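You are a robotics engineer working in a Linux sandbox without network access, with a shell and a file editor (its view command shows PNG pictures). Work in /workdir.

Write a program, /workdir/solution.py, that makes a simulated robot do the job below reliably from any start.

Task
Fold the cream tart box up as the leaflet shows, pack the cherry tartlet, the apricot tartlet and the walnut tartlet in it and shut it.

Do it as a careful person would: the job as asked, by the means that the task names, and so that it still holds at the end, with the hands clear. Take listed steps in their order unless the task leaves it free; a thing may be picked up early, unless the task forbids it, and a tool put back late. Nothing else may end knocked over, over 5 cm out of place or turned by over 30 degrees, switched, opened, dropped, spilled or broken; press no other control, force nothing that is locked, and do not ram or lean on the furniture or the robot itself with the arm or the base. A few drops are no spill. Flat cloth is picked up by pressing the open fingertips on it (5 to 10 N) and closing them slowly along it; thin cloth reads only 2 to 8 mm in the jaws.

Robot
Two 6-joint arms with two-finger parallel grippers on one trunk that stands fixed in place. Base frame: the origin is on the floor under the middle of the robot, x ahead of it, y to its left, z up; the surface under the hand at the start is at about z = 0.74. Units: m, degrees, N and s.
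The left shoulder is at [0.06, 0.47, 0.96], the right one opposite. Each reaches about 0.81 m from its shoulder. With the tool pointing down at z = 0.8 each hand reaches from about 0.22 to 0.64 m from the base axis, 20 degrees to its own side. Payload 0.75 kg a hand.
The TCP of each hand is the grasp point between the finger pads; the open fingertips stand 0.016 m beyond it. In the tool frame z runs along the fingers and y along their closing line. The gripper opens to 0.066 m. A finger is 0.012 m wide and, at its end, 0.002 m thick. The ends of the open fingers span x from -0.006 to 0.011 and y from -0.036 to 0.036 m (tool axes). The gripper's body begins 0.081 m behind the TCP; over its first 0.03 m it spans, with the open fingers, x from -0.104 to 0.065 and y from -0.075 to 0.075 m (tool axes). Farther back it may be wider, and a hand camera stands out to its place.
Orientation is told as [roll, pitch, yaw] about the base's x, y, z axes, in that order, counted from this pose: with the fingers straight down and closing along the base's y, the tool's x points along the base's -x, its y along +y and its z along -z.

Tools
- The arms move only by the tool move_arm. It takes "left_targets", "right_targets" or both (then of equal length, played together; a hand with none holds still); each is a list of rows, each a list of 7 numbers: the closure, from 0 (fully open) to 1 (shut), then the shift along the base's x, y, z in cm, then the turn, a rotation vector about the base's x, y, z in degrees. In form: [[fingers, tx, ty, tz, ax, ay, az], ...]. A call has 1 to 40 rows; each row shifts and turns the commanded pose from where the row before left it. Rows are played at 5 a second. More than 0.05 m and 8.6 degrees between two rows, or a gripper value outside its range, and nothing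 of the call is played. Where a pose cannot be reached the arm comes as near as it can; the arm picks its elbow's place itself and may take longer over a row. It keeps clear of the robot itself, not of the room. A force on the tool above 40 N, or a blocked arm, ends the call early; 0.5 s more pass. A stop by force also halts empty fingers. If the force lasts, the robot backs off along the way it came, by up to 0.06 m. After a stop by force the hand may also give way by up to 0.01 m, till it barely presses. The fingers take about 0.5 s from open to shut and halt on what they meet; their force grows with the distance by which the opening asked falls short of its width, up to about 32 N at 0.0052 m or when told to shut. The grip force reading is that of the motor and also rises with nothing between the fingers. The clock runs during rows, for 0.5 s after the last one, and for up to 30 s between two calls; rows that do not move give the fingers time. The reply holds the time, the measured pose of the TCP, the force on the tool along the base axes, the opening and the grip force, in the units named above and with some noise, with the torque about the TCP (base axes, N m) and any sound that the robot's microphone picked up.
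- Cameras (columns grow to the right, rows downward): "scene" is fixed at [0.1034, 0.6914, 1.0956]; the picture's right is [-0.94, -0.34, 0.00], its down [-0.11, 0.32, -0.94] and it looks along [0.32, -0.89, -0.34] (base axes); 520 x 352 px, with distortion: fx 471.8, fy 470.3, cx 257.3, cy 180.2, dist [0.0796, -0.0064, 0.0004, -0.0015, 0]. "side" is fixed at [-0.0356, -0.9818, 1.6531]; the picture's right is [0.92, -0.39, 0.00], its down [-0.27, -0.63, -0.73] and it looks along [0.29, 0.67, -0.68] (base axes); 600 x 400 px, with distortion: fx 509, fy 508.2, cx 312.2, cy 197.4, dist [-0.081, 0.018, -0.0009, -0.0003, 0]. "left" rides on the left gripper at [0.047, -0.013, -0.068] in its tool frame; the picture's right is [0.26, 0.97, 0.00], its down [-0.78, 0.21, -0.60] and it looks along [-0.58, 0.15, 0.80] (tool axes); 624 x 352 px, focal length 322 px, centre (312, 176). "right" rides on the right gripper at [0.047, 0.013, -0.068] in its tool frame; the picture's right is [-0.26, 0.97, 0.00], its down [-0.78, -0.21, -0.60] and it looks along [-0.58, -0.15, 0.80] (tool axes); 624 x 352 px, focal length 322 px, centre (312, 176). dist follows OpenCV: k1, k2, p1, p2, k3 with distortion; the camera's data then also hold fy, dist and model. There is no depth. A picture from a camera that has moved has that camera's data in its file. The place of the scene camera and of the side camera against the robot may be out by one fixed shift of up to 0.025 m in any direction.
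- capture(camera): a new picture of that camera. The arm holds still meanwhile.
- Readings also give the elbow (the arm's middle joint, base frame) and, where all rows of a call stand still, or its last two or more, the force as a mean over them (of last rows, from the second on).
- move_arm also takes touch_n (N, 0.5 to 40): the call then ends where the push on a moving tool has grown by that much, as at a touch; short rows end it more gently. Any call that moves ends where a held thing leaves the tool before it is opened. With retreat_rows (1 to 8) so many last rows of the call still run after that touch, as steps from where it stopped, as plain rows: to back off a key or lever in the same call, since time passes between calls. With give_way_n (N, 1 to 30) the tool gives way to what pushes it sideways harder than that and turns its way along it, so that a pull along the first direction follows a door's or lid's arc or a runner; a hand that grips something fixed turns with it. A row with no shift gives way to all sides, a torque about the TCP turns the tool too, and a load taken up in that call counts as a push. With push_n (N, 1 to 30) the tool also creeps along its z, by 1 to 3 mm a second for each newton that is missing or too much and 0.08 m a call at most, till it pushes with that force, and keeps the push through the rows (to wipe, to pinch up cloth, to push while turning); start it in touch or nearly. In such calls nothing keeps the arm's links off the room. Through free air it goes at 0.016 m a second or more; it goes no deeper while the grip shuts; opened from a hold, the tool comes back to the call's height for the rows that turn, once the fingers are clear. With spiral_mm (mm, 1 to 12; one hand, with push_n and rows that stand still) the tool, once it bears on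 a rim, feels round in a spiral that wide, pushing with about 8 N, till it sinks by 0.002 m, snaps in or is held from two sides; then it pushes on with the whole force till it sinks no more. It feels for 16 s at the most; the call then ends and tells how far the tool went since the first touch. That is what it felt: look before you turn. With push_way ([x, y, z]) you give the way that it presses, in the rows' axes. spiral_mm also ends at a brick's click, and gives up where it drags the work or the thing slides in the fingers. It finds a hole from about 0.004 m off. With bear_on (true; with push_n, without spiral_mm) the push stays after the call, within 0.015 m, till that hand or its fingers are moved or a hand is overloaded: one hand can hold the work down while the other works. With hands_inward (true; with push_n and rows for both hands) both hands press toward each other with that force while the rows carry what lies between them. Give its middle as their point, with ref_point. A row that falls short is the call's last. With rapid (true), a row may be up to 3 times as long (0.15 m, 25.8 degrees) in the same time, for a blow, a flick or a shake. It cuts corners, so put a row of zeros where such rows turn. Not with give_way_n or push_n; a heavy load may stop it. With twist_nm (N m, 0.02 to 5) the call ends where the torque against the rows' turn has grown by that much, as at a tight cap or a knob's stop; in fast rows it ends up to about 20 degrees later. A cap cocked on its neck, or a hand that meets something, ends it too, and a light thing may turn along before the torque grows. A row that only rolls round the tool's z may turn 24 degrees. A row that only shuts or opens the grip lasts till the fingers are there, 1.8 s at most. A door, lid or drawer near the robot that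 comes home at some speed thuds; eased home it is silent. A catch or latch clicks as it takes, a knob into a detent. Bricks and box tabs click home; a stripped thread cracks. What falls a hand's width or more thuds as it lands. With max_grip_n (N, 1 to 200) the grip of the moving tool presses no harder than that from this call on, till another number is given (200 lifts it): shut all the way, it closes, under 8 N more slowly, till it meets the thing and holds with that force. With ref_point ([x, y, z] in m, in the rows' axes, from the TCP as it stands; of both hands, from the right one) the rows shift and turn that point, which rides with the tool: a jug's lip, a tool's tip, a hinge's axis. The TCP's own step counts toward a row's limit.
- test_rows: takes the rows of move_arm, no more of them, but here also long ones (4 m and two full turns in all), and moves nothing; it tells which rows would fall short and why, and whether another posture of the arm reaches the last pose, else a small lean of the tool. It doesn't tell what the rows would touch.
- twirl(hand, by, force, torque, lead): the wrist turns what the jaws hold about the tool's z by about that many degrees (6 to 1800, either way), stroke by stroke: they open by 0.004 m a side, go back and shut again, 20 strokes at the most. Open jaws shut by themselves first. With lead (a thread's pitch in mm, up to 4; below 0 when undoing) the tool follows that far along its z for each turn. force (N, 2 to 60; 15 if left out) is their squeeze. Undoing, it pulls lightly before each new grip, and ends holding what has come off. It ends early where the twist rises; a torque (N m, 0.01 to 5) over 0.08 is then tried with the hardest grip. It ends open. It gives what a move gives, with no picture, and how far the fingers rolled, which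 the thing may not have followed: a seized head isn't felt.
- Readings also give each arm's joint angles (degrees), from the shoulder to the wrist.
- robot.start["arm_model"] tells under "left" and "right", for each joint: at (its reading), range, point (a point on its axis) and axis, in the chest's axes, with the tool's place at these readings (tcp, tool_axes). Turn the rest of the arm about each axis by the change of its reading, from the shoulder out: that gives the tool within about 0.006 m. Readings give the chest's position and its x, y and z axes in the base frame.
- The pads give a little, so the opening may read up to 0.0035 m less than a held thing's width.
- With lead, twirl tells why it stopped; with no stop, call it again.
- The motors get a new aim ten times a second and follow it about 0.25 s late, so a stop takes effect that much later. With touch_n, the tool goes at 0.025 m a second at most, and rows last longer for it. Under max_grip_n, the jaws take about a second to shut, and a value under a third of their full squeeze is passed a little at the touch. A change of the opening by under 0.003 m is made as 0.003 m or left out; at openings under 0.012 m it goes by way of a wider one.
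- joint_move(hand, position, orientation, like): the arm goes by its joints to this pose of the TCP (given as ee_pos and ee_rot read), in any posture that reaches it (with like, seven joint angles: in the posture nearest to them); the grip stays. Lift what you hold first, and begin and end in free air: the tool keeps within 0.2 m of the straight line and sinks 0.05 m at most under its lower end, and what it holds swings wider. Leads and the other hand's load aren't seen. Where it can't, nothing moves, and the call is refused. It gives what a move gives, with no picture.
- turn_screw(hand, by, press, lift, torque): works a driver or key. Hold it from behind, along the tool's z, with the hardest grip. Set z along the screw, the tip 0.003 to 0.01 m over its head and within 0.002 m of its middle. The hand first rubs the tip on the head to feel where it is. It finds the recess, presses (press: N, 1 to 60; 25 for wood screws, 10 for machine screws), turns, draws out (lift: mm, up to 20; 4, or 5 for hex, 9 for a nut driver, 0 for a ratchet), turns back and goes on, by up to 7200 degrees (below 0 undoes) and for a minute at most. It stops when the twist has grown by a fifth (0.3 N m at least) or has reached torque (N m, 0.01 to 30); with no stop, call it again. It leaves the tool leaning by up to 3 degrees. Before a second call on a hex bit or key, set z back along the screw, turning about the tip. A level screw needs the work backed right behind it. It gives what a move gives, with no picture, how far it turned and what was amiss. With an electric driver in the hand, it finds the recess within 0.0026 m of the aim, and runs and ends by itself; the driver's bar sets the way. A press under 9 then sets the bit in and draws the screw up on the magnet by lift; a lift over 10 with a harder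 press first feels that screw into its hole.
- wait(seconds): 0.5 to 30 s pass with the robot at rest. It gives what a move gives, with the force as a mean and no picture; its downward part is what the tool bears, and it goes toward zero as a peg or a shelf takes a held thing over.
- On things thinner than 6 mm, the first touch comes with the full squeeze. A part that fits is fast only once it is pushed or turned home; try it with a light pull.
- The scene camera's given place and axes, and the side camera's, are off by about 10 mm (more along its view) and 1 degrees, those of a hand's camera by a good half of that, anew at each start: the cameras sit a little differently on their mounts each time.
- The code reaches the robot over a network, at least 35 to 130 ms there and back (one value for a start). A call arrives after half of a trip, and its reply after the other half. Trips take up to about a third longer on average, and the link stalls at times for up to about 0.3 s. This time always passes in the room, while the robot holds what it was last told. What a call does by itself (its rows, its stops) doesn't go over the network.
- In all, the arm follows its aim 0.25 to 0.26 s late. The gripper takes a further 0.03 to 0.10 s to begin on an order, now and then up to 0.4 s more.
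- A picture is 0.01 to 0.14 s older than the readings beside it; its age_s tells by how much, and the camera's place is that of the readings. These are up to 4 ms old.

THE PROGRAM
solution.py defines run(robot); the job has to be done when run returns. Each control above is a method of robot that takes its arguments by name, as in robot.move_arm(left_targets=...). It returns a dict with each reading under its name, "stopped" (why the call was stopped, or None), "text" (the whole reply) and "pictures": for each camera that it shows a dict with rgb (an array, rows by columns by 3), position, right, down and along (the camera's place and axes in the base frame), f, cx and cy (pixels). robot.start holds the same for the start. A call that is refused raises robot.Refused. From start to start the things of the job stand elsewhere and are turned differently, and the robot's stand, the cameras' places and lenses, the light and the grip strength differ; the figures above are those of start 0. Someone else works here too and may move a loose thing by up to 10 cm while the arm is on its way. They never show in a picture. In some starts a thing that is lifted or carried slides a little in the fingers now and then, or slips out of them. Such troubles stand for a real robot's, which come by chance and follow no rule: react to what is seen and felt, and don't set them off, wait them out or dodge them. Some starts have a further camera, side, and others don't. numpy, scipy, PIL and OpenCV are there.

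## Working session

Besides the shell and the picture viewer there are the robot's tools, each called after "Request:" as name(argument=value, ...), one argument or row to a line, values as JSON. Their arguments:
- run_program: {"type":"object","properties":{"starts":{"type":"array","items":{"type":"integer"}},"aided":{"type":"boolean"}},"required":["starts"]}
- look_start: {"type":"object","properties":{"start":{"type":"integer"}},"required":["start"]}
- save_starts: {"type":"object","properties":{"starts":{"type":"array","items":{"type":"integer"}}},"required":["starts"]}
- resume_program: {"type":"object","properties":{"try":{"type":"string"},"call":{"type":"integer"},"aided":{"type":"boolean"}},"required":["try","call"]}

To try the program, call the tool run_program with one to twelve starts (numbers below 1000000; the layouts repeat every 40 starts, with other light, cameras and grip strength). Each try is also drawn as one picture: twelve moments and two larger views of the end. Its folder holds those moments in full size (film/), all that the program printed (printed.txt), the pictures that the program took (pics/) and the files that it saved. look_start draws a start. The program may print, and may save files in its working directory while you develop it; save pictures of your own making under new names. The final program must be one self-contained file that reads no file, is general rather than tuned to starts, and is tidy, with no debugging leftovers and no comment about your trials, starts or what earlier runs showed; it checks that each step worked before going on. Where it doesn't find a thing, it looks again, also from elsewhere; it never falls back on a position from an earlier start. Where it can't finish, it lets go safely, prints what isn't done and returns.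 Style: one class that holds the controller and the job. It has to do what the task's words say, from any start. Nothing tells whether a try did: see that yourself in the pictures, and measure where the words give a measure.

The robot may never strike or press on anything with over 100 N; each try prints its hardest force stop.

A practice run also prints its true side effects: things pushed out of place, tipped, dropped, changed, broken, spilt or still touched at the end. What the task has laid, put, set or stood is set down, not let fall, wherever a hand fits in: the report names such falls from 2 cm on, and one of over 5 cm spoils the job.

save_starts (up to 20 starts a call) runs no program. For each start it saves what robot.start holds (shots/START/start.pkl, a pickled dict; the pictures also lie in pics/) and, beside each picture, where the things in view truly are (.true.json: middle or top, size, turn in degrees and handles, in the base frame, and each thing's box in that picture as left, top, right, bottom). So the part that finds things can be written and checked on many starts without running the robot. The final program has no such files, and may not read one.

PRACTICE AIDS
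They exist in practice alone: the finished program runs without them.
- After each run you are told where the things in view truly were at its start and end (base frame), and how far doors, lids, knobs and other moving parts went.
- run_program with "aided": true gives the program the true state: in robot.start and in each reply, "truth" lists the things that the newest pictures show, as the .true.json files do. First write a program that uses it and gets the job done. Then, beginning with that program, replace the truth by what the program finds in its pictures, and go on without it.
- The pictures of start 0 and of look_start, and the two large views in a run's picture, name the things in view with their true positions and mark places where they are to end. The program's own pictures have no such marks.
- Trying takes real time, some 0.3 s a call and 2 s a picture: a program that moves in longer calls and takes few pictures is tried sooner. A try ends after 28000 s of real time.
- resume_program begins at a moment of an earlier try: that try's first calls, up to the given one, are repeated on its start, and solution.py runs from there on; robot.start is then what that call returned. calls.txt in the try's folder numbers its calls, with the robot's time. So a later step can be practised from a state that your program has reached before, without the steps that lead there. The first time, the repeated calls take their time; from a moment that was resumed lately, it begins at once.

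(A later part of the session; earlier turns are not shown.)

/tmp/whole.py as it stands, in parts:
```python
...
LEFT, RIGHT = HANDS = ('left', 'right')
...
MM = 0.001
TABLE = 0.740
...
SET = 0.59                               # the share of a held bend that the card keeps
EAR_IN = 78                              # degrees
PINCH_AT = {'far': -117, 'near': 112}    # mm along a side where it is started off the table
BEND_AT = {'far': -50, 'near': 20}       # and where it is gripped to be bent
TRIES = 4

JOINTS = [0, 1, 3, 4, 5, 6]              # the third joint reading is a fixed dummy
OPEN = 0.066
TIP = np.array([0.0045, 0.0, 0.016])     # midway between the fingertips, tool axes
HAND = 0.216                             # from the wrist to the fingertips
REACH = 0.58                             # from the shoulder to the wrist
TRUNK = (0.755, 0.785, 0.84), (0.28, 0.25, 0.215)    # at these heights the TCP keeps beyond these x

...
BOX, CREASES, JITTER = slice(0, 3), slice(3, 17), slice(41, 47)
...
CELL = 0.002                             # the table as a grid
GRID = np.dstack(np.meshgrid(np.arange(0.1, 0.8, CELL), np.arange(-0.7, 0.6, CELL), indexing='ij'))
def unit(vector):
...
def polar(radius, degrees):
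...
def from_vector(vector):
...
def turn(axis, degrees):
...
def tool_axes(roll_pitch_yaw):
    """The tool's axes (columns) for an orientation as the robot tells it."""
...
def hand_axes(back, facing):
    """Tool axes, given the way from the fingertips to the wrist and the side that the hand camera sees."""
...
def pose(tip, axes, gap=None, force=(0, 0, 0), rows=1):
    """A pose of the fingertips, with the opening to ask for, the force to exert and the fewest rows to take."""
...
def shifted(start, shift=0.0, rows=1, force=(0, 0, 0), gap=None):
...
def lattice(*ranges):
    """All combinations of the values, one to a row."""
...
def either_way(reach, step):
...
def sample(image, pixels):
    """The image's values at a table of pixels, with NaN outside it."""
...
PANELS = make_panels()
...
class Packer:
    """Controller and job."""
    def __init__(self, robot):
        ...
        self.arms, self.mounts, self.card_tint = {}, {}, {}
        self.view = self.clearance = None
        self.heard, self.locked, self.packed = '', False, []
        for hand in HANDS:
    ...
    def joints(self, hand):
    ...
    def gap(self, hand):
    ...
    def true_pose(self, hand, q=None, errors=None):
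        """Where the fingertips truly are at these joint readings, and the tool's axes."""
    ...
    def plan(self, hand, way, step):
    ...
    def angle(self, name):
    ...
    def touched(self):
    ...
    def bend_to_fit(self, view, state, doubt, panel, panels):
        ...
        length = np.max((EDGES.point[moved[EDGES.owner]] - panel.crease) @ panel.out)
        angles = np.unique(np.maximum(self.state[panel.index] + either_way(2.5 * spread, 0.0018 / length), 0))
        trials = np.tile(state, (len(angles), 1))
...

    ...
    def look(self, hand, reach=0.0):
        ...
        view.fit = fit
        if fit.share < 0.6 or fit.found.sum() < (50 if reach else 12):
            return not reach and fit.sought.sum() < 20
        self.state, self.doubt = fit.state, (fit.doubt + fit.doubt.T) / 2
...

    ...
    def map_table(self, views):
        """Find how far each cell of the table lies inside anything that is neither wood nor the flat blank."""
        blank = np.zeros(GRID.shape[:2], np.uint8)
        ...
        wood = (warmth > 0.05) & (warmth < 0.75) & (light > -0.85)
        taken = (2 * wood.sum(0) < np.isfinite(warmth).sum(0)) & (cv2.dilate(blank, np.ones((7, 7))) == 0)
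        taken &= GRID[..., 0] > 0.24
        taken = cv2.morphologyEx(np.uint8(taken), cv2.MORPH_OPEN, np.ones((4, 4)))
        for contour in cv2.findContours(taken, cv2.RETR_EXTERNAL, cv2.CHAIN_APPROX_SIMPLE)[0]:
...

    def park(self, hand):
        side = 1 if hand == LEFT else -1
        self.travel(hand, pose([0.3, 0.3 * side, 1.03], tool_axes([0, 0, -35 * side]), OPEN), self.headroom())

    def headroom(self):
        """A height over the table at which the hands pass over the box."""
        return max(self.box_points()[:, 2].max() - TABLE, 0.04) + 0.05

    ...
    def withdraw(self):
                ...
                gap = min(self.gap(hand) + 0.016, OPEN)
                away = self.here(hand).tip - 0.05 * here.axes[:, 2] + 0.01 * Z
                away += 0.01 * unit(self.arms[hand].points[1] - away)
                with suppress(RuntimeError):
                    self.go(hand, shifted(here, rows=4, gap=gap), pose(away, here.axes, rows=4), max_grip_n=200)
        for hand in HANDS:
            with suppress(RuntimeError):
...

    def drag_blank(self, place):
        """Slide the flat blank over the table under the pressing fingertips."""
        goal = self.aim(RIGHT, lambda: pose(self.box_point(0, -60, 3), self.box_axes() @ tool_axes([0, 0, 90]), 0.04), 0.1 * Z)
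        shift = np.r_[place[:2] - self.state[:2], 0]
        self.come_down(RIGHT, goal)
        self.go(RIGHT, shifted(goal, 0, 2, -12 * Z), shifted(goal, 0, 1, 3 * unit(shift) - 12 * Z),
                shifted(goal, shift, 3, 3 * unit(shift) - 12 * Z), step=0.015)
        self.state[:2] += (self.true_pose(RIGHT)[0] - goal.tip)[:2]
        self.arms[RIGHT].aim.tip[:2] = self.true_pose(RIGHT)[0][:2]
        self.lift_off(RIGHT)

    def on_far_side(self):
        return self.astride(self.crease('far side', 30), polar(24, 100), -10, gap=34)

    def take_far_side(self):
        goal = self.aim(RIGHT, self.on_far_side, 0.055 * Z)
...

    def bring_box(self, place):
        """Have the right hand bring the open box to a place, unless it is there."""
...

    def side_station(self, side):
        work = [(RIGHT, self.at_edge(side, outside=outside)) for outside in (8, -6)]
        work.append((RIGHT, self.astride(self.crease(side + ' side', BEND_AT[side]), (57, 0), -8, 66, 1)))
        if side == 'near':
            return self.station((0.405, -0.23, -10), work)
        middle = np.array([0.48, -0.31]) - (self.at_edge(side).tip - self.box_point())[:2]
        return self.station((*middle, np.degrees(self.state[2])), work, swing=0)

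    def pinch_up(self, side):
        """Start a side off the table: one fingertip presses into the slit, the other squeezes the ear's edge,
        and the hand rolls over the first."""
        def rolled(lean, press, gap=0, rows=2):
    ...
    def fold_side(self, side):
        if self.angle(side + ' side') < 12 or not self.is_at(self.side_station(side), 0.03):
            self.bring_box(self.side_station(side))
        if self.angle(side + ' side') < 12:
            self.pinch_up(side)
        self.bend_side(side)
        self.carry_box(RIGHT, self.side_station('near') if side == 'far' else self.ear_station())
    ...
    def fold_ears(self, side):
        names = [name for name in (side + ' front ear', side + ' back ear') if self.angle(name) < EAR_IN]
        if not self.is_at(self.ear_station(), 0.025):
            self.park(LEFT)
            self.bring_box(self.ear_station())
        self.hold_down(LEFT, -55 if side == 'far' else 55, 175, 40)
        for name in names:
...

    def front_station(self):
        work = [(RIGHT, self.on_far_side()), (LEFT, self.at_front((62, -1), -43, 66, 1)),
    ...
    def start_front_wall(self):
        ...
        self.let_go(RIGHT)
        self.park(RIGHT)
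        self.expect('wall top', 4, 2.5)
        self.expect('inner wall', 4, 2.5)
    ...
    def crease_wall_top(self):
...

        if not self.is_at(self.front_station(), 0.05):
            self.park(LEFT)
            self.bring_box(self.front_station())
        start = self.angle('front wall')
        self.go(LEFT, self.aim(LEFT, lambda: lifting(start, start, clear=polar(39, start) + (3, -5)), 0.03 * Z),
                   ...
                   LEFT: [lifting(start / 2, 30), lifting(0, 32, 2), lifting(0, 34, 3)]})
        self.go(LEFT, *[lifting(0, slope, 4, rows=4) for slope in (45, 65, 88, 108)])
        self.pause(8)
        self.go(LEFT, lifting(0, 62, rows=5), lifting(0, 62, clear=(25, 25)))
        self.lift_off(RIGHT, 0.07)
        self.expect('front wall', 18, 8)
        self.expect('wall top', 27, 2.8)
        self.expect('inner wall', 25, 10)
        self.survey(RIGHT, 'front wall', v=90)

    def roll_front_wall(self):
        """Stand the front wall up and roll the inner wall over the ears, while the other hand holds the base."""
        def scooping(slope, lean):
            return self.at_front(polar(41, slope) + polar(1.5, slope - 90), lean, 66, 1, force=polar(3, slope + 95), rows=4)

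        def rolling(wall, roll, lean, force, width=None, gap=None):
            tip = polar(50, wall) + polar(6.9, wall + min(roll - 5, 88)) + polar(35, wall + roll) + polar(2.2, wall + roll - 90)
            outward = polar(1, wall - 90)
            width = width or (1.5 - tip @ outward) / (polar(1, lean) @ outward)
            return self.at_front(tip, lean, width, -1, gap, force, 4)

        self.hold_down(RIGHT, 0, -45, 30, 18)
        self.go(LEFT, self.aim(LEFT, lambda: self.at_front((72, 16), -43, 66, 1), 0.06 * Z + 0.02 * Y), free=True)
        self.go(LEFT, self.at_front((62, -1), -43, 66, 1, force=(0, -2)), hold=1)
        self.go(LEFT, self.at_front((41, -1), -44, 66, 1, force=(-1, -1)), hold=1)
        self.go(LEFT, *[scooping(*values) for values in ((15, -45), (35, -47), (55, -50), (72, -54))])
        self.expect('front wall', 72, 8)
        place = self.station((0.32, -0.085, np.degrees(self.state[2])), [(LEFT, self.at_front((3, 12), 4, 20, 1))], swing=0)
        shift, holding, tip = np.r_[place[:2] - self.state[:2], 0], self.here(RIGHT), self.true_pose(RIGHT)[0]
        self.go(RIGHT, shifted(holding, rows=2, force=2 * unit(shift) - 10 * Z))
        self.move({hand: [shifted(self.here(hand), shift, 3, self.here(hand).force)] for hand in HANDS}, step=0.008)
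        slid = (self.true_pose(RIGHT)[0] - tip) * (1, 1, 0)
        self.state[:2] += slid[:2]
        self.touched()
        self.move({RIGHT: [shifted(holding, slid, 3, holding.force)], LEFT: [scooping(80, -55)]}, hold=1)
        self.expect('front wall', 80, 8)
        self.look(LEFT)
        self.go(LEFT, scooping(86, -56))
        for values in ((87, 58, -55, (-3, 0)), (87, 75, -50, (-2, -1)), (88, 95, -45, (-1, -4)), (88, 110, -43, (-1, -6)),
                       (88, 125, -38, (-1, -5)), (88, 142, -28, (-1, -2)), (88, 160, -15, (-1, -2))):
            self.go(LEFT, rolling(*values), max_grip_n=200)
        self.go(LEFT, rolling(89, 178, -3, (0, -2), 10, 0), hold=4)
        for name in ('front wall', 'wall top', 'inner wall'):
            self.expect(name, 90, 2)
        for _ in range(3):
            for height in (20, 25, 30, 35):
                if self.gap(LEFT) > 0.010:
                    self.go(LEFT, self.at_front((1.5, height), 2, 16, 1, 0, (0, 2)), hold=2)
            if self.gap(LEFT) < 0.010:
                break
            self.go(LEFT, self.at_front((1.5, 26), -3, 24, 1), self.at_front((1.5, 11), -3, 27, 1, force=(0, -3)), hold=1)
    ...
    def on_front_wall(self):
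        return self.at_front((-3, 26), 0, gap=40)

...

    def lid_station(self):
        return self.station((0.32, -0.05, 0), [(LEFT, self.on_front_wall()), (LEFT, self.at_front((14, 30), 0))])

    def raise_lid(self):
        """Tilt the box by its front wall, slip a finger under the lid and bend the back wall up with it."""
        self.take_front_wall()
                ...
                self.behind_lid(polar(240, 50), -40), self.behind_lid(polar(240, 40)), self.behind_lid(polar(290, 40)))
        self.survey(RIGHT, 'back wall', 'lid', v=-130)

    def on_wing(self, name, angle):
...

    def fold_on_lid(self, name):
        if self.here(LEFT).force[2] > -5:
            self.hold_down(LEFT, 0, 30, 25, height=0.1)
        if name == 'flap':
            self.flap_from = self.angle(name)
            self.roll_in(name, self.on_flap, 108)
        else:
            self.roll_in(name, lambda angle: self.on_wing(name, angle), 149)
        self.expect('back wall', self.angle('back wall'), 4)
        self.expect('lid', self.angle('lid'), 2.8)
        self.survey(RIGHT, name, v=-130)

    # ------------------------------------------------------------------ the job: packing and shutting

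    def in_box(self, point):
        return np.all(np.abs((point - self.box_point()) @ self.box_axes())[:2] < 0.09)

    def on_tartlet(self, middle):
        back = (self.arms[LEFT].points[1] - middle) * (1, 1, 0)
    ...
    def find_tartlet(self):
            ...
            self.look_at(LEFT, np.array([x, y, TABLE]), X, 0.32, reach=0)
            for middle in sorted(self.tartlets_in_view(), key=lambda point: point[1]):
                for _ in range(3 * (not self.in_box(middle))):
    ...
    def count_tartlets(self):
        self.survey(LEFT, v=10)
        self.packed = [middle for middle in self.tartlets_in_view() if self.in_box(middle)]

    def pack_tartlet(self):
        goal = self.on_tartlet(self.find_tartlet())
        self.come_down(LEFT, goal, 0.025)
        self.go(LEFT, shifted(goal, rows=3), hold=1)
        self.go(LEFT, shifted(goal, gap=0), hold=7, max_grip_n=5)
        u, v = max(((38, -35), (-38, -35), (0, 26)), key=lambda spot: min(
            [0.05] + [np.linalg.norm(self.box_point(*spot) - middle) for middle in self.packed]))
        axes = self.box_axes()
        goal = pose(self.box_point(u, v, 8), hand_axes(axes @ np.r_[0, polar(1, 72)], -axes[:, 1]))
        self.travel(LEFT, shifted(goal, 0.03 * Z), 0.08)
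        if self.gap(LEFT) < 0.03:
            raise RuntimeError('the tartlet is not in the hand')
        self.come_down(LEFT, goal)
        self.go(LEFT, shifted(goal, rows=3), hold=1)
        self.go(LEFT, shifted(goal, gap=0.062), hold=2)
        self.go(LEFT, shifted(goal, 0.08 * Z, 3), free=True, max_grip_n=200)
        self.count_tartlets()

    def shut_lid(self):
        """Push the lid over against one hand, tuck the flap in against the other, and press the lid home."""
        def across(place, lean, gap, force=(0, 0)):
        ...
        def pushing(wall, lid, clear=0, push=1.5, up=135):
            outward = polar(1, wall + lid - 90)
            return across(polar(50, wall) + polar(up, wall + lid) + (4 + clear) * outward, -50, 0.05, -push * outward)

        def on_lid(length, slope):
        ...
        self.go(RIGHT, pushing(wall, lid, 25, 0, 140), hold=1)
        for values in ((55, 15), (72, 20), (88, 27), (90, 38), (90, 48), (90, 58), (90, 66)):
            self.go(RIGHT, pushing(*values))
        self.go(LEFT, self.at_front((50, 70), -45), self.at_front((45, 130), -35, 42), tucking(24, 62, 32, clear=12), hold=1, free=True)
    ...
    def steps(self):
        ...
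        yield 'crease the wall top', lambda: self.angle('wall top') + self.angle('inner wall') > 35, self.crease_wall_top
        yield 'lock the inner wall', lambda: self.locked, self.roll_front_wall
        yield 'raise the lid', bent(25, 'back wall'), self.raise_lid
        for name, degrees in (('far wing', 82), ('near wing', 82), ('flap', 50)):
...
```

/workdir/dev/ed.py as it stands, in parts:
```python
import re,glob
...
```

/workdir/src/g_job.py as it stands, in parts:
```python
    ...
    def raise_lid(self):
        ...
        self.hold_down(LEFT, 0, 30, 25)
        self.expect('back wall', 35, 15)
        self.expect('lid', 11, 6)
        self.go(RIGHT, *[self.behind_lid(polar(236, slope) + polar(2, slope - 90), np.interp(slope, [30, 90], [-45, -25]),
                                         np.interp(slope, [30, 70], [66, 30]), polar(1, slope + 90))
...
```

View /workdir/v/a.png

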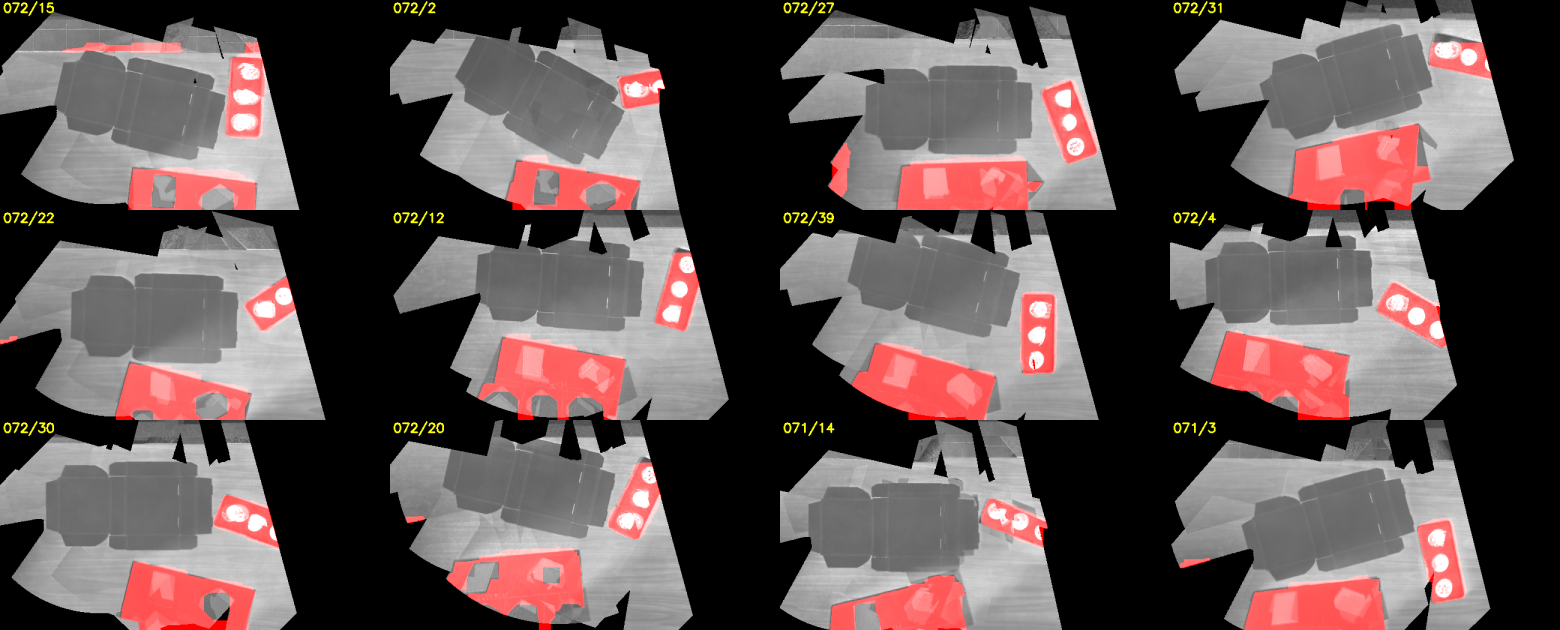

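```bash
cd /workdir; mkdir -p old/s071; cp src/* old/s071/; PYTHONPATH=dev python3 - <<'E'
from ed import *
sub("TRIES = 4","TRIES = 5")
sub("TRUNK = (0.755, 0.785, 0.84), (0.28, 0.25, 0.215)    # at these heights the TCP keeps beyond these x",
"""TRUNK = 0.205                            # the box's walls keep beyond this x
KEEP_OUT = (0.755, 0.785, 0.84), (0.28, 0.25, 0.215)    # and at these heights the TCP keeps beyond these x""")
sub("self.view = self.clearance = None","self.view = self.clearance = self.table_edge = None")
sub("self.heard, self.locked, self.packed = '', False, []","self.heard, self.packed = '', []")
sub('''        """Find how far each cell of the table lies inside anything that is neither wood nor the flat blank."""''',
'''        """Find the table's near edge, and how far each cell is from anything that is neither wood nor the blank."""''')
sub('''        taken = (2 * wood.sum(0) < np.isfinite(warmth).sum(0)) & (cv2.dilate(blank, np.ones((7, 7))) == 0)
        taken &= GRID[..., 0] > 0.24
''','''        seen = np.isfinite(warmth) & (cv2.dilate(blank, np.ones((7, 7))) == 0)
        pairs = seen[:, 6:] & seen[:, :-6]
        steps = pairs & (sum(np.abs(tint[:, 6:] - tint[:, :-6]) for tint in (warmth, light)) > 0.3)
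        lines = GRID[:-6, 0, 0][2 * steps.sum((0, 2)) > np.maximum(pairs.sum((0, 2)), 60)]
        self.table_edge = lines[lines < 0.31].max(initial=0.18)
        taken = (2 * (wood & seen).sum(0) < seen.sum(0)) & (GRID[..., 0] > self.table_edge + 0.012)
''')
sub("angles = np.unique(np.maximum(self.state[panel.index] + either_way(2.5 * spread, 0.0018 / length), 0))",
    """lowest = 0 if panel.parent == 'base' else -0.3
        angles = np.unique(np.maximum(self.state[panel.index] + either_way(2.5 * spread, 0.0018 / length), lowest))""")
sub('''        if fit.share < 0.6 or fit.found.sum() < (50 if reach else 12):
''','''        jumped = np.linalg.norm((fit.state - self.state)[:2]) > 0.012
        if fit.share < 0.6 or fit.found.sum() < (50 if reach and (jumped or fit.share < 0.9) else 12):
''')
method('travel','''
    def within_reach(self, hand, goal):
        """The pose, drawn toward the shoulder if the arm is too short for it."""
        wrist = goal.tip - HAND * goal.axes[:, 2] - self.arms[hand].points[1]
        excess = np.linalg.norm(wrist[:2]) - np.sqrt((REACH + 0.01) ** 2 - wrist[2] ** 2)
        return shifted(goal, -max(excess, 0) * unit(wrist * (1, 1, 0)), goal.rows)

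    def travel(self, hand, goal, height=0.12):
        """Go to a pose in free air by way of a safe height."""
        start, level = self.here(hand), TABLE + height
        way = [pose([*start.tip[:2], level], start.axes)] if start.tip[2] < level else []
        over = pose([*goal.tip[:2], max(level, goal.tip[2])], goal.axes, goal.gap)
        way += self.unwound(hand, way[-1] if way else start, over) + [shifted(goal)] * 2
        self.go(hand, *[self.within_reach(hand, step) for step in way], free=True)
''')
sub('''                away = self.here(hand).tip - 0.05 * here.axes[:, 2] + 0.01 * Z
                away += 0.01 * unit(self.arms[hand].points[1] - away)
                with suppress(RuntimeError):
                    self.go(hand, shifted(here, rows=4, gap=gap), pose(away, here.axes, rows=4), max_grip_n=200)
''','''                away = self.within_reach(hand, shifted(here, 0.01 * Z - 0.05 * here.axes[:, 2], 4))
                with suppress(RuntimeError):
                    self.go(hand, shifted(here, rows=4, gap=gap), away, max_grip_n=200)
''')
method('station','''
    def strain(self, hand, tcps, wrists):
        """How far poses are from being easy for an arm: in reach, off the trunk, and with the wrist well bent."""
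        ways = wrists - self.arms[hand].points[1]
        lengths = np.linalg.norm(ways, axis=1, keepdims=True)
        pitches = np.arcsin(ways[:, 2:] / lengths) - np.arccos(np.minimum(lengths / STRETCHED, 1))
        forearms = unit(ways * (1, 1, 0)) * np.cos(pitches) + Z * np.sin(pitches)
        bends = np.degrees(np.arccos(np.sum(forearms * unit(tcps - wrists), 1)))
        return np.maximum([lengths[:, 0] - REACH, np.interp(tcps[:, 2], *KEEP_OUT) - tcps[:, 0],
                           (np.abs(bends - 66) - 54) * MM], 0).sum(0)

    def station(self, wanted, work, swing=12):
        """The place (x, y, yaw) nearest to the wanted one where the box is clear of other things,
        and where the hands reach and have room for these (hand, pose) pairs."""
        def placed(points):
            in_box = (np.array(points) - self.box_point()) @ self.box_axes()
            return np.einsum('kij,nj->kni', rotations, in_box) + middles[:, None]

        changes = lattice(either_way(0.1, 0.01), either_way(0.16, 0.01), np.radians(either_way(swing, 4)))
        places = np.array([*wanted[:2], np.radians(wanted[2])]) + changes
        rotations, middles = from_vector(places[:, 2:] * Z), np.c_[places[:, :2], np.full(len(places), TABLE)]
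        solid = list(self.box_points()[::7])
        box = placed(solid)
        fault = 3 * np.max((TRUNK - box[..., 0]) * (np.abs(box[..., 2] - TABLE - 0.045) < 0.03), 1, initial=0)
        fault += np.maximum(self.table_edge + 0.065 - places[:, 0], 0)
        for hand, goal in work:
            solid += [goal.tip + goal.axes @ (x, sign * y, -up) for sign in (-1, 1) for y, up in (
                (goal.gap / 2 + 0.003, 0), (goal.gap / 2 + 0.02, 0.035), (0.075, 0.097)) for x in (-0.3 * up, 0.2 * up)]
            tcps, wrists = placed([goal.tip - goal.axes @ TIP, goal.tip - HAND * goal.axes[:, 2]]).transpose(1, 0, 2)
            fault += 3 * self.strain(hand, tcps, wrists)
            if goal.tip[2] < TABLE + 0.01:
                fault += np.maximum(self.table_edge + 0.02 + goal.gap / 2 - tcps[:, 0], 0)
        cells = (placed([point for point in solid if point[2] < TABLE + 0.028])[..., :2] - GRID[0, 0]) / CELL
        fault += np.maximum(0.012 - np.fmin.reduce(sample(self.clearance, cells[..., ::-1]), 1), 0)
        best = np.argmin(25 * fault + np.linalg.norm(changes * (1, 1, 0.25), axis=1))
        self.cramped = fault[best] > 0.004
        return places[best]
''')
sub("REACH = 0.58                             # from the shoulder to the wrist","STRETCHED, REACH = 0.606, 0.58           # from the shoulder to the wrist: at most, and with ease")
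sub("self.heard, self.packed = '', []","self.heard, self.packed, self.cramped = '', [], False")
method('drag_blank','''
    def drag_blank(self, place):
        """Slide the flat blank over the table under the pressing fingertips."""
        def on_base():
            return pose(self.box_point(0, -60, 3), self.box_axes() @ tool_axes([0, 0, 90]), OPEN)

        start = self.aim(RIGHT, on_base, 0.1 * Z)
        self.come_down(RIGHT, start)
        self.state[BOX] = place
        end = on_base()
        force = 4 * unit(end.tip - start.tip) - 17 * Z
        self.go(RIGHT, shifted(start, 0, 2, -17 * Z), shifted(start, 0, 1, force), shifted(end, 0, 5, force), step=0.015)
        self.arms[RIGHT].aim.tip[:2] = self.true_pose(RIGHT)[0][:2]
        self.lift_off(RIGHT)
''')
method('bring_box','''
    def bring_box(self, place, within=0.015):
        """Have the right hand bring the open box to a place, unless it is there."""
        for _ in range(4):
            if self.is_at(place, within):
                return
            self.park(LEFT)
            if self.angle('far side') < 60:
                self.drag_blank(place)
            else:
                self.take_far_side()
                self.carry_box(RIGHT, place)
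                self.let_go(RIGHT)
            self.survey(RIGHT, v=-30)
''')
method('park','''
    def park(self, hand):
        side = 1 if hand == LEFT else -1
        goal = pose([0.3, 0.3 * side, 1.03], tool_axes([0, 0, -35 * side]), OPEN)
        if np.linalg.norm(self.here(hand).tip - goal.tip) > 0.02 or self.gap(hand) < 0.06:
            self.travel(hand, goal, self.headroom())
''')
method('side_station','''
    def side_station(self, side):
        work = [(RIGHT, self.at_edge(side, lean, outside)) for lean, outside in ((-6, 8), (10, -6), (24, -9), (37, -15))]
        work.append((RIGHT, self.astride(self.crease(side + ' side', BEND_AT[side]), (57, 0), -8, 66, 1)))
        if side == 'near':
            return self.station((0.405, -0.23, -10), work)
        work += [(RIGHT, self.astride(self.crease('far side', BEND_AT[side]), polar(33, 88 + lean), lean, 3))
                 for lean in (10, 22, 34, 47)]
        yaw = np.clip(np.degrees(self.state[2]), -16, -4)
        return self.station((*(0.48, -0.3) - polar(0.176, yaw - 42), yaw), work)
''')
sub('''        if self.angle(side + ' side') < 12 or not self.is_at(self.side_station(side), 0.03):
            self.bring_box(self.side_station(side))
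        if self.angle(side + ' side') < 12:
            self.pinch_up(side)
''','''        flat = self.angle(side + ' side') < 12
        self.bring_box(self.side_station(side), 0.018 if flat else 0.03)
        if flat:
            self.pinch_up(side)
''')
sub('''        if not self.is_at(self.ear_station(), 0.025):
            self.park(LEFT)
            self.bring_box(self.ear_station())
''','''        self.bring_box(self.ear_station(), 0.025)
''')
sub('''        if not self.is_at(self.front_station(), 0.05):
            self.park(LEFT)
            self.bring_box(self.front_station())
''','''        self.bring_box(self.front_station(), 0.03)
''')
method('front_station','''
    def front_station(self, *leans):
        """A place for the box where the left hand can get under the front wall, and stand on it with these leans."""
        slope = self.angle('front wall')
        work = [(RIGHT, self.on_far_side()), (LEFT, self.at_front((28, 30), -45, 44, 1, along=45))]
        work += [(LEFT, self.at_front((2, 12), lean, 20 - lean, 1)) for lean in (-28, *leans)]
        if slope < 42:
            work.append((LEFT, self.at_front((62, -1), -43, 66, 1)))
        return self.station((0.32, -0.115, 0), work)
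''')
sub('''        self.expect('front wall', 18, 8)
        self.expect('wall top', 27, 2.8)
        self.expect('inner wall', 25, 10)
        self.survey(RIGHT, 'front wall', v=90)
''','''        self.survey(RIGHT, 'front wall', v=90)
''')
sub('''        self.go(LEFT, *[lifting(0, slope, 4, rows=4) for slope in (45, 65, 88, 108)])
''','''        self.expect('front wall', 10, 6)
        self.expect('wall top', 50, 20)
        self.go(LEFT, *[lifting(0, slope, 4, rows=4) for slope in (45, 65, 88, 108)])
''')
method('roll_front_wall','''
    def roll_front_wall(self):
        """Stand the front wall up and roll the inner wall over the ears, while the other hand holds the base.

        Where the flat wall keeps the box too far off for the last of the roll, this only sets the wall half up."""
        def scooping(slope, push=3):
            return self.at_front(polar(41, slope) + polar(1.5, slope - 90), -43 - 0.15 * slope, 66, 1,
                                 force=polar(push, slope + 95), rows=4)

        def rolling(wall, roll, lean, force, width=None, gap=None):
            tip = polar(50, wall) + polar(6.9, wall + min(roll - 5, 88)) + polar(35.1, wall + roll - 3.6)
            outward = polar(1, wall - 90)
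            width = width or (1.5 - tip @ outward) / (polar(1, lean) @ outward)
            return self.at_front(tip, lean, width, -1, gap, force, 4)

        def around():
            slope = self.angle('front wall')
            if slope < 42:
                return self.at_front((72, 16), -43, 66, 1)
            return self.at_front(polar(50, slope) + (10, -8), -22, 66, 1)

        place = self.front_station(3)
        halfway = self.cramped and self.angle('front wall') < 42
        self.bring_box(self.front_station() if halfway else place)
        self.hold_down(RIGHT, 0, -32, 30, 22)
        self.go(LEFT, self.aim(LEFT, around, 0.06 * Z), free=True)
        start = self.angle('front wall')
        if start < 42:
            self.go(LEFT, self.at_front((62, -1), -43, 66, 1, force=(0, -2)), hold=1)
            self.go(LEFT, self.at_front((41, -1), -44, 66, 1, force=(-1, -1)), hold=1)
        for name, degrees, spread in (('front wall', 55, 15), ('wall top', 54, 2.8), ('inner wall', 35, 18)):
            self.expect(name, degrees, spread)
        self.go(LEFT, *[scooping(slope) for slope in (15, 35, 55, 72, 86) if slope > min(start, 80)], max_grip_n=200)
        self.go(LEFT, *[rolling(*values) for values in (
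            (87, 58, -55, (-3, 0)), (87, 75, -50, (-2, -1)), (88, 95, -45, (-1, -4)), (88, 110, -43, (-1, -6)),
            (88, 125, -38, (-1, -5)), (88, 144, -28, (-1, -2)))])
        self.pause(8)
        if halfway:
            self.go(LEFT, rolling(85, 120, -38, (0, 0)), scooping(70, 0), scooping(50, 0), around())
            self.lift_off(LEFT, 0.07)
        else:
            self.go(LEFT, rolling(88, 160, -15, (-1, -2)), rolling(89, 178, -3, (0, -2), 10, 0), hold=4)
            self.lock_wall()
        self.lift_off(RIGHT, 0.1)
        self.park(RIGHT)
        for name in ('far side', 'near side', 'far front ear', 'near front ear'):
            self.expect(name, 87, 2.8)
        self.survey(LEFT, 'front wall', v=40)

    def lock_wall(self):
        """Squeeze the doubled wall low down, and lift it so that its tabs ride over the base to their slots."""
        for _ in range(3):
            for height in (20, 25, 30):
                if self.gap(LEFT) > DOUBLED:
                    self.go(LEFT, self.at_front((1.5, height), 0, 14, 1, 0, (0, 2)), hold=2)
            self.go(LEFT, self.at_front((1.5, 18), 0, 10, 1, 0))
            width = self.gap(LEFT) / MM + 8
            self.go(LEFT, self.at_front((3, 18), -2, width, 1), self.at_front((3, 8), -2, width + 2, 1), hold=1)
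            self.go(LEFT, self.at_front((1.5, 8), 1, 10, 1, 0), hold=5)
            if self.gap(LEFT) < DOUBLED:
                break
        else:
            raise RuntimeError('the inner wall does not come home')
        for name, degrees in (('front wall', 90), ('wall top', 80), ('inner wall', 99)):
            self.expect(name, degrees, 2.5)
        ahead = self.box_axes()[:, 1]
        self.state[:2] += ahead[:2] * ((self.true_pose(LEFT)[0] - self.on_front_wall().tip) @ ahead)
        self.go(LEFT, self.at_front((-3.4, 8), 0, 30), self.at_front((-3.4, 70), 0, 30), free=True)
        self.touched()

    def press_tabs(self):
        """Press on the doubled wall till its tabs click into their slots; if they do not, squeeze it again."""
        def on_top(along=0):
            axes = self.box_axes()
            return pose(self.box_point(along, 86, 54), hand_axes(axes @ np.r_[0, polar(1, 84)], -axes[:, 1]), OPEN)

        self.bring_box(self.front_station(3), 0.03)
        self.park(RIGHT)
        for along in (0, 40, -40):
            goal = self.aim(LEFT, lambda: on_top(along), 0.06 * Z + 0.03 * Y)
            self.come_down(LEFT, goal, 0.008)
            for press in (8, 18, 28):
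                self.go(LEFT, shifted(goal, 0, 3, -press * Z), hold=1)
            self.lift_off(LEFT)
            if self.is_locked():
                return
        self.hold_down(RIGHT, 0, -32, 30, 22)
        self.take_front_wall()
        self.lock_wall()
        self.lift_off(RIGHT, 0.1)

    def is_locked(self):
        return self.heard.count('click') > 1
''')
sub("return self.at_front((-3, 26), 0, gap=40)","return self.at_front((-3.4, 24), 0, gap=40)")
sub("EAR_IN = 78                              # degrees","EAR_IN = 78                              # degrees\nDOUBLED = 0.0095                         # the jaws shut to less than this on the rolled front wall")
sub('''        yield 'lock the inner wall', lambda: self.locked, self.roll_front_wall
''','''        yield 'roll the inner wall over', bent(75, 'front wall', 'inner wall'), self.roll_front_wall
        yield 'lock the tabs', self.is_locked, self.press_tabs
''')
sub('''        self.survey(RIGHT, 'back wall', 'lid', v=-130)
''','''        for name in ('flap', 'far wing', 'near wing'):
            self.expect(name, self.angle(name), 2.5)
        self.survey(RIGHT, 'back wall', 'lid', v=-130)
''')
method('on_flap','''
    def on_flap(self, angle, start):
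        """The jaws on the flap, bent from `start` to this angle, with the lid drawn down to give the wrist room."""
        hinge, slope = self.crease('back wall', 0, X), self.angle('back wall') + self.angle('lid')
        goal = self.astride(self.crease('flap', 0, X), polar(20, angle), angle - 90, gap=45)
        lower = turn(hinge.along, np.interp(angle - start, [0, 60], [0, slope - 36]))
        return pose(hinge.point + lower @ (goal.tip - hinge.point), lower @ goal.axes, goal.gap)
''')
method('fold_on_lid','''
    def fold_on_lid(self, name):
        if self.here(LEFT).force[2] > -5:
            self.hold_down(LEFT, 0, 30, 25, height=0.1)
        start, wall = self.angle(name), self.angle('back wall')
        if name == 'flap':
            self.roll_in(name, lambda angle: self.on_flap(angle, start), 108)
            wall = 38 - self.angle('lid')
        else:
            self.roll_in(name, lambda angle: self.on_wing(name, angle), 151)
            self.expect('flap', self.angle('flap') - 3, 4)
        self.expect('back wall', wall, 5)
        self.expect('lid', self.angle('lid'), 2.8)
        self.survey(RIGHT, name, v=-130)
        if name == 'flap':
            self.lift_off(LEFT, 0.08)
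            self.park(RIGHT)
''')
sub("yield 'raise the lid', bent(25, 'back wall'), self.raise_lid","yield 'raise the lid', bent(30, 'back wall'), self.raise_lid")
method('lid_station','''
    def lid_station(self):
        work = [self.on_front_wall(), self.at_front((14, 24), 0), *[self.on_spot(spot, 28) for spot in SPOTS]]
        return self.station((0.32, -0.07, 0), [(LEFT, goal) for goal in work])
''')
sub("TRIES = 5","SPOTS = (36, -18), (-44, -22), (-4, 37)    # for the tartlets, mm from the middle of the base\nTRIES = 5")
method('on_tartlet','''
    def lean_to_reach(self, point):
        """The lean toward its shoulder that the left hand needs at a point on the table."""
        distance = np.linalg.norm((point - self.arms[LEFT].points[1])[:2])
        return np.degrees(np.arcsin(np.clip((distance - REACH + 0.01) / HAND, 0.3, 0.65)))

    def on_tartlet(self, middle, lean=0):
        back = unit((self.arms[LEFT].points[1] - middle) * (1, 1, 0))
        up, aside = polar(1, max(lean, self.lean_to_reach(middle)))
        return pose(middle + 0.010 * Z, hand_axes(aside * back + up * Z, -back), OPEN)

    def on_spot(self, spot, lean):
        back = unit((self.arms[LEFT].points[1] - self.box_point(*spot)) * (1, 1, 0))
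        up, aside = polar(1, lean)
        return pose(self.box_point(*spot, 8), hand_axes(aside * back + up * Z, -back), 0.0)
''')
sub("for middle in sorted(self.tartlets_in_view(), key=lambda point: point[1]):","for middle in sorted(self.tartlets_in_view(), key=self.lean_to_reach, reverse=True):")
method('pack_tartlet','''
    def pack_tartlet(self):
        spot = max(SPOTS, key=lambda spot: min(
            [0.05] + [np.linalg.norm(self.box_point(*spot) - middle) for middle in self.packed]))
        middle = self.find_tartlet()
        lean = max(self.lean_to_reach(middle), self.lean_to_reach(self.box_point(*spot)))
        goal = self.on_tartlet(middle, lean)
        self.come_down(LEFT, goal, 0.025)
        self.go(LEFT, shifted(goal, rows=3), hold=1)
        self.go(LEFT, shifted(goal, gap=0), hold=7, max_grip_n=5)
        goal = self.on_spot(spot, lean)
        self.travel(LEFT, shifted(goal, 0.03 * Z), 0.08)
        if self.gap(LEFT) < 0.03:
            raise RuntimeError('the tartlet is not in the hand')
        self.come_down(LEFT, goal)
        self.go(LEFT, shifted(goal, rows=3), hold=1)
        self.go(LEFT, shifted(goal, gap=0.06), hold=2)
        self.go(LEFT, shifted(goal, 0.08 * Z, 3, gap=0.06), free=True, max_grip_n=200)
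        self.count_tartlets()
''')
sub('''                self.park(RIGHT)
        if not done():''','''                self.packed = [middle for middle in self.tartlets_in_view() if self.in_box(middle)]
                self.park(RIGHT)
        if not done():''')
sub("(4 + clear) * outward, -50, 0.05, -push * outward)","(4 + clear) * outward,\n                          np.clip(wall + lid - 105, -62, -50), 0.05, -push * outward)")
sub("for values in ((55, 15), (72, 20), (88, 27), (90, 38), (90, 48), (90, 58), (90, 66)):\n            self.go(RIGHT, pushing(*values))",
    "self.go(RIGHT, *[pushing(*bends) for bends in ((40, 13), (55, 15), (72, 20), (88, 27), (90, 38), (90, 48), (90, 58))\n                         if sum(bends) > wall + lid], pushing(90, 66))")
E
cat > dev/dry.py <<'E'
# kinematic dry run of the whole job on the true layouts
exec(open('/workdir/dev/off.py').read())
import traceback
LAY=json.load(open('/workdir/dev/lay.json'))
def rect(c,yaw,hx,hy):
    d=(GRID-c)@from_vector(np.radians(yaw)*Z)[:2,:2]; return (np.abs(d[...,0])<hx)&(np.abs(d[...,1])<hy)
def body(tip,axes,gap):
    P=[(x,s*y,-up) for s in(-1,0,1) for up,y,xs in((0,gap/2+.003,(-.005,.005)),(.035,gap/2+.02,(-.018,.013)),(.065,gap/2+.033,(-.03,.02)),(.097,.075,(-.108,-.05,0,.06)),(.13,.075,(-.108,-.05,0,.06)),(.2,.045,(-.045,.045))) for x in xs if s or up>.07]
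    return tip+np.array(P)@axes.T
class Dry(Packer):
    def __init__(s,n):
        st=dict(pickle.load(open(f'/workdir/shots/{n}/start.pkl','rb'))); Packer.__init__(s,types.SimpleNamespace(start=st,Refused=KeyError)); L=s.L=LAY[str(n)]
        s.state[:3]=*L['box'][:2],np.radians(L['box'][2]); s.tarts=[np.r_[t,TABLE] for t in L['tarts']]; s.W={}; s.rows=0; s.calls=0; s.places=[]
        P=s.box_points(); lf=np.clip(P[:,0].max()+0.015,0.51,0.65)
        s.tray=rect(L['tray'][:2],L['tray'][2],.055,.13); taken=np.uint8(s.tray|rect((lf+.1,L['box'][1]-.03),0,.1,.21))
        s.clearance=CELL*(cv2.distanceTransform(1-taken,cv2.DIST_L2,5)-cv2.distanceTransform(taken,cv2.DIST_L2,5)); s.table_edge=.265 if n==15 else .23 if L['box'][0]>.385 else .18
    def warn(s,k,v,big=True):
        k=(s.tag,k); s.W[k]=(max if big else min)(s.W.get(k,v),v)
    def call(s,*a,**k): s.calls+=1
    def joints_for(s,h,tip,axes,q):
        r=Packer.joints_for(s,h,tip,axes,q); s.Q.append((r,tip,axes)); return r
    def move(s,ways,step=0.03,hold=0,**k):
        st=[f.name for f in traceback.extract_stack()]; s.tag='.'.join(x[:9] for x in [x for x in st[2:] if x not in('go','move','travel')][:2]); s.calls+=1
        for h,w in ways.items():
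            s.Q=[]; p=s.plan(h,w,step); a=s.arms[h]; a.going,a.aim,a.closure=p.going,p.aim,p.commands[-1][2]; q0=s.joints(h); s.rows+=len(s.Q)+hold
            o=LEFT if h==RIGHT else RIGHT; O=body(*s.true_pose(o),OPEN*(1-s.arms[o].closure)); B=s.box_points()
            for (q,tip,axes),cm in zip(s.Q,p.commands):
                d=np.degrees(q); tcp=tip-axes@TIP; H=body(tip,axes,OPEN*(1-cm[2]))
                if d[4]<9: s.warn(h[0]+'j5',d[4],False)
                if d[4]>119: s.warn(h[0]+'j5',d[4])
                if max(abs(d[3]),abs(d[5]))>160: s.warn(h[0]+'j46',max(abs(d[3]),abs(d[5])))
                if d[2]<20: s.warn(h[0]+'elbow',d[2],False)
                if np.abs(q-q0).max()>0.45: s.warn(h[0]+'jump',57*np.abs(q-q0).max())
                q0=q; v=np.interp(tcp[2],*KEEP_OUT)-tcp[0]
                if v>0.003 and tcp[2]<0.9: s.warn(h[0]+'keep',1e3*v)
                dd=np.linalg.norm(H[:,None]-O,axis=2).min()
                if dd<0.03 and len(ways)==1: s.warn('hands',1e3*dd,False)
                c=sample(s.clearance,((H[None,:,:2]-GRID[0,0])/CELL)[...,::-1])[0]; low=H[:,2]<TABLE+.026
                if 'pack' not in s.tag and low.any() and np.nanmin(c[low])<0.004: s.warn(h[0]+'obst',1e3*np.nanmin(c[low]),False)
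                if H[:,2].min()<TABLE-.006: s.warn(h[0]+'table',1e3*(TABLE-H[:,2].min()))
                if 'travel' in st:
                    dd=np.linalg.norm(H[:,None]-B[B[:,2]>TABLE+.01],axis=2).min(initial=1)
                    if dd<0.012: s.warn(h[0]+'box',1e3*dd,False)
            J=np.zeros(7); J[JOINTS]=np.degrees(q); s.last[h+'_joint angles']=J
            s.last[h+'_finger_gap']=max(OPEN*(1-a.closure),0.044 if 'pinch' in s.tag or 'pack' in s.tag else 0.002)
        if 'press_tab' in s.tag: s.heard='click click'
    def look(s,h,reach=0):
        s.calls+=1; s.doubt[:]=np.eye(len(s.state))*1e-6; P=s.box_points(); m=np.abs(P[:,2]-TABLE-.045)<.03
        if m.any() and P[m,0].min()<.2: s.warn('trunk',1e3*P[m,0].min(),False)
        return True
    def sweep(s,place):
        a=s.state[:3].copy(); s.places.append('%s:%d,%d,%d'%(s.stage,*(np.array(place)*[1e3,1e3,57.3]).round())); cs=[]
        for t in np.linspace(0,1,8):
            s.state[:3]=a+t*(place-a); P=s.box_points(); P=P[P[:,2]<TABLE+.026]
            cs.append(np.nanmin(sample(s.clearance,((P[None,:,:2]-GRID[0,0])/CELL)[...,::-1])))
        if min(cs)<min(.006,cs[0]-.001): s.warn('sweep',1e3*min(cs),False)
        s.state[:3]=a
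    def carry_box(s,h,place): s.sweep(place); Packer.carry_box(s,h,place)
    def drag_blank(s,place): s.sweep(place); Packer.drag_blank(s,place)
    def tartlets_in_view(s): return list(s.tarts)
    def find_tartlet(s,*a): s.got=Packer.find_tartlet(s,*a); return s.got
    def count_tartlets(s):
        if getattr(s,'got',None) is not None: s.got[:2]=s.here(LEFT).tip[:2]; s.got=None
        Packer.count_tartlets(s)
    def run(s):
        s.tag=''; s.park(LEFT); s.park(RIGHT)
        for s.stage,(what,done,f,*a) in enumerate(s.steps()):
            for i in range(3):
                if done(): break
                f(*a)
            else: s.warn('notdone%d'%s.stage,0)
        return s
if __name__=='__main__':
  for n in [int(a) for a in sys.argv[1:] if a.isdigit()] or range(40):
    c=Dry(n)
    try: c.run()
    except RuntimeError as e: c.warn('FAIL '+str(e)[4:9],0)
    print(n,*(c.places if 'p' in sys.argv else ''),'|',' '.join('%s/%s=%.0f'%(*k,v) for k,v in c.W.items()))
  print(c.calls,c.rows)
E
time python3 dev/dry.py 8 14 3 p
```

```text
8 0:373,-160,-11 0:405,-230,-10 1:360,-230,0 4:320,-115,0 8:320,-70,0 | fold_ears.roll_in/hands=7 start_fro/hands=5 crease_wa/hands=18 roll_fron.lock_wall/hands=29 roll_fron.lift_off/hands=29 raise_lid.hold_down/trunk=185 raise_lid.survey/trunk=185 fold_on_l.roll_in/trunk=185 fold_on_l.roll_in/FAIL right=0
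14 0:328,-223,-8 0:405,-240,-10 1:350,-250,0 4:320,-225,4 5:320,-175,0 6:310,-125,0 8:320,-120,-4 | park/sweep=3 fold_ears.roll_in/hands=7 start_fro/hands=5 crease_wa/lobst=-2 crease_wa/hands=18 roll_fron.bring_box/sweep=-2 roll_fron.lock_wall/hands=29 roll_fron.lift_off/hands=29 raise_lid.hold_down/trunk=165 raise_lid.survey/trunk=173 fold_on_l.roll_in/trunk=173 fold_on_l.roll_in/FAIL right=0Traceback (most recent call last):
  File "/workdir/dev/dry.py", line 75, in <module>
    c=Dry(n)
  File "/workdir/dev/dry.py", line 15, in __init__
    s.tray=rect(L['tray'][:2],L['tray'][2],.055,.13); taken=np.uint8(s.tray|rect((lf+.1,L['box'][1]-.03),0,.1,.21))
                ~~~~~~~~~^^^^
TypeError: 'NoneType' object is not subscriptable

real	0m16.276s
user	0m15.882s
sys	0m0.746s
```

```bash
cd /workdir; python3 - <<'E'
import json,pickle,glob,numpy as np
L=json.load(open('dev/lay.json'))
for n,v in L.items():
    if v['tray'] is None or len(v['tarts'])<3:
        print(n,v)
for f in glob.glob('data/07*/looks.pkl'):
    pass
E
PYTHONPATH=dev python3 - <<'E'
from ed import *
method('lid_station','''
    def lid_station(self):
        flat = self.state.copy()
        self.state[[PANELS['back wall'].index, PANELS['lid'].index]] = np.radians([42, 12])
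        work = [(LEFT, goal) for goal in (self.at_front((0, 24), 0, 40), *[self.on_spot(spot, 28) for spot in SPOTS])]
        work += [(RIGHT, self.on_wing(name, angle)) for name in ('far wing', 'near wing') for angle in (0, 75, 150)]
        place = self.station((0.335, -0.07, 0), work + [(RIGHT, self.on_flap(108, 0))])
        self.state = flat
        return place
''')
sub('''        self.expect('back wall', 35, 15)
        self.expect('lid', 11, 6)
''','''        self.expect('back wall', 42, 17)
        self.expect('lid', 12, 6)
''')
E
cat > /tmp/t.py <<'E'
__name__='x'; exec(open('/workdir/dev/dry.py').read())
for pl in ((.335,-.05,0),(.335,-.09,0),(.335,-.13,0),(.32,-.13,.1)):
  for nm in ('far wing','near wing','flap'):
    c=Dry(8); c.tag=''; c.stage=0; c.park(LEFT); c.park(RIGHT); c.state[:3]=pl; c.expect('back wall',42,1); c.expect('lid',12,1); Q=[]
    mv=c.move
    def m(w,**k):
        try: mv(w,**k)
        finally:
            if RIGHT in w and 'roll_in' in [f.name for f in traceback.extract_stack()]: Q.extend(q[0] for q in c.Q if q[0] is not None)
    c.move=m
    try: c.fold_on_lid(nm); r='ok'
    except RuntimeError: r='FAIL'
    Q=np.degrees(Q); print(pl,nm,r,Q.min(0).round(),Q.max(0).round(),Q[-1].round())
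E
python3 /tmp/t.py
```

```text
3 {'box': [0.431, -0.095, 15.16889487121335], 'tray': None, 'tarts': [[0.485, 0.196], [0.566, 0.209], [0.647, 0.221]]}
5 {'box': [0.371, -0.01, 2.377697660337367], 'tray': None, 'tarts': [[0.372, 0.259], [0.333, 0.331], [0.294, 0.403]]}
27 {'box': [0.469, -0.057, -0.1975708704167061], 'tray': None, 'tarts': [[0.429, 0.243], [0.507, 0.268], [0.585, 0.293]]}
32 {'box': [0.417, -0.155, -11.154659738928295], 'tray': None, 'tarts': [[0.53, 0.101], [0.537, 0.182], [0.543, 0.264]]}
35 {'box': [0.395, -0.072, 9.916526120907257], 'tray': None, 'tarts': [[0.468, 0.189], [0.484, 0.27], [0.499, 0.35]]}
39 {'box': [0.352, -0.115, -13.988257064143777], 'tray': None, 'tarts': [[0.592, 0.156], [0.51, 0.161], [0.428, 0.165]]}
(0.335, -0.05, 0) far wing ok [   7.   -7.   64.    5.   26. -140.] [ 30.  34. 126.  38. 103.   3.] [ 25.  13.  95.  14.  67. -69.]
(0.335, -0.05, 0) near wing ok [ 26. -55. 109.  -6.   8.   4.] [ 55.   1. 163.  34.  83. 153.] [ 43. -17. 130.  12.  57. 126.]
(0.335, -0.05, 0) flap ok [  4. -15.  99. -31.  57. -13.] [ 50.  30. 128.  43.  97.  60.] [ 34.   1. 113.  -8.  71.  37.]
(0.335, -0.09, 0) far wing ok [   3.   -8.   66.    5.   29. -151.] [ 29.  33. 130.  36. 106.  -1.] [ 20.  10.  99.  15.  67. -74.]
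(0.335, -0.09, 0) near wing ok [ 19. -62. 109.   1.  19.  -0.] [ 46.  -2. 167.  48.  83. 147.] [ 35. -22. 134.  13.  60. 118.]
(0.335, -0.09, 0) flap ok [ -4. -16. 107. -34.  58. -19.] [ 46.  26. 129.  41.  92.  59.] [ 28.  -3. 118.  -9.  70.  32.]
(0.335, -0.13, 0) far wing ok [  -2.   -8.   66.    5.   32. -161.] [ 28.  33. 132.  37. 108.  -4.] [ 14.   8. 102.  15.  68. -80.]
(0.335, -0.13, 0) near wing ok [-16. -63. 110.   1.  32. -23.] [ 34.  -3. 169.  52.  83. 141.] [ 26. -26. 138.  14.  63. 109.]
(0.335, -0.13, 0) flap ok [-12. -17. 108. -37.  58. -24.] [ 42.  22. 128.  39.  88.  59.] [ 21.  -6. 121. -10.  68.  25.]
(0.32, -0.13, 0.1) far wing ok [   1.   -8.   58.    5.   35. -168.] [ 28.  37. 129.  39. 113.  -4.] [ 16.  10.  99.  15.  70. -84.]
(0.32, -0.13, 0.1) near wing ok [-25. -55. 110.   2.  38. -39.] [ 34.  -1. 166.  55.  85. 137.] [ 22. -25. 137.  15.  65. 100.]
(0.32, -0.13, 0.1) flap ok [-11. -15. 108. -40.  58. -28.] [ 43.  21. 125.  38.  85.  56.] [ 21.  -4. 120. -10.  68.  20.]
```

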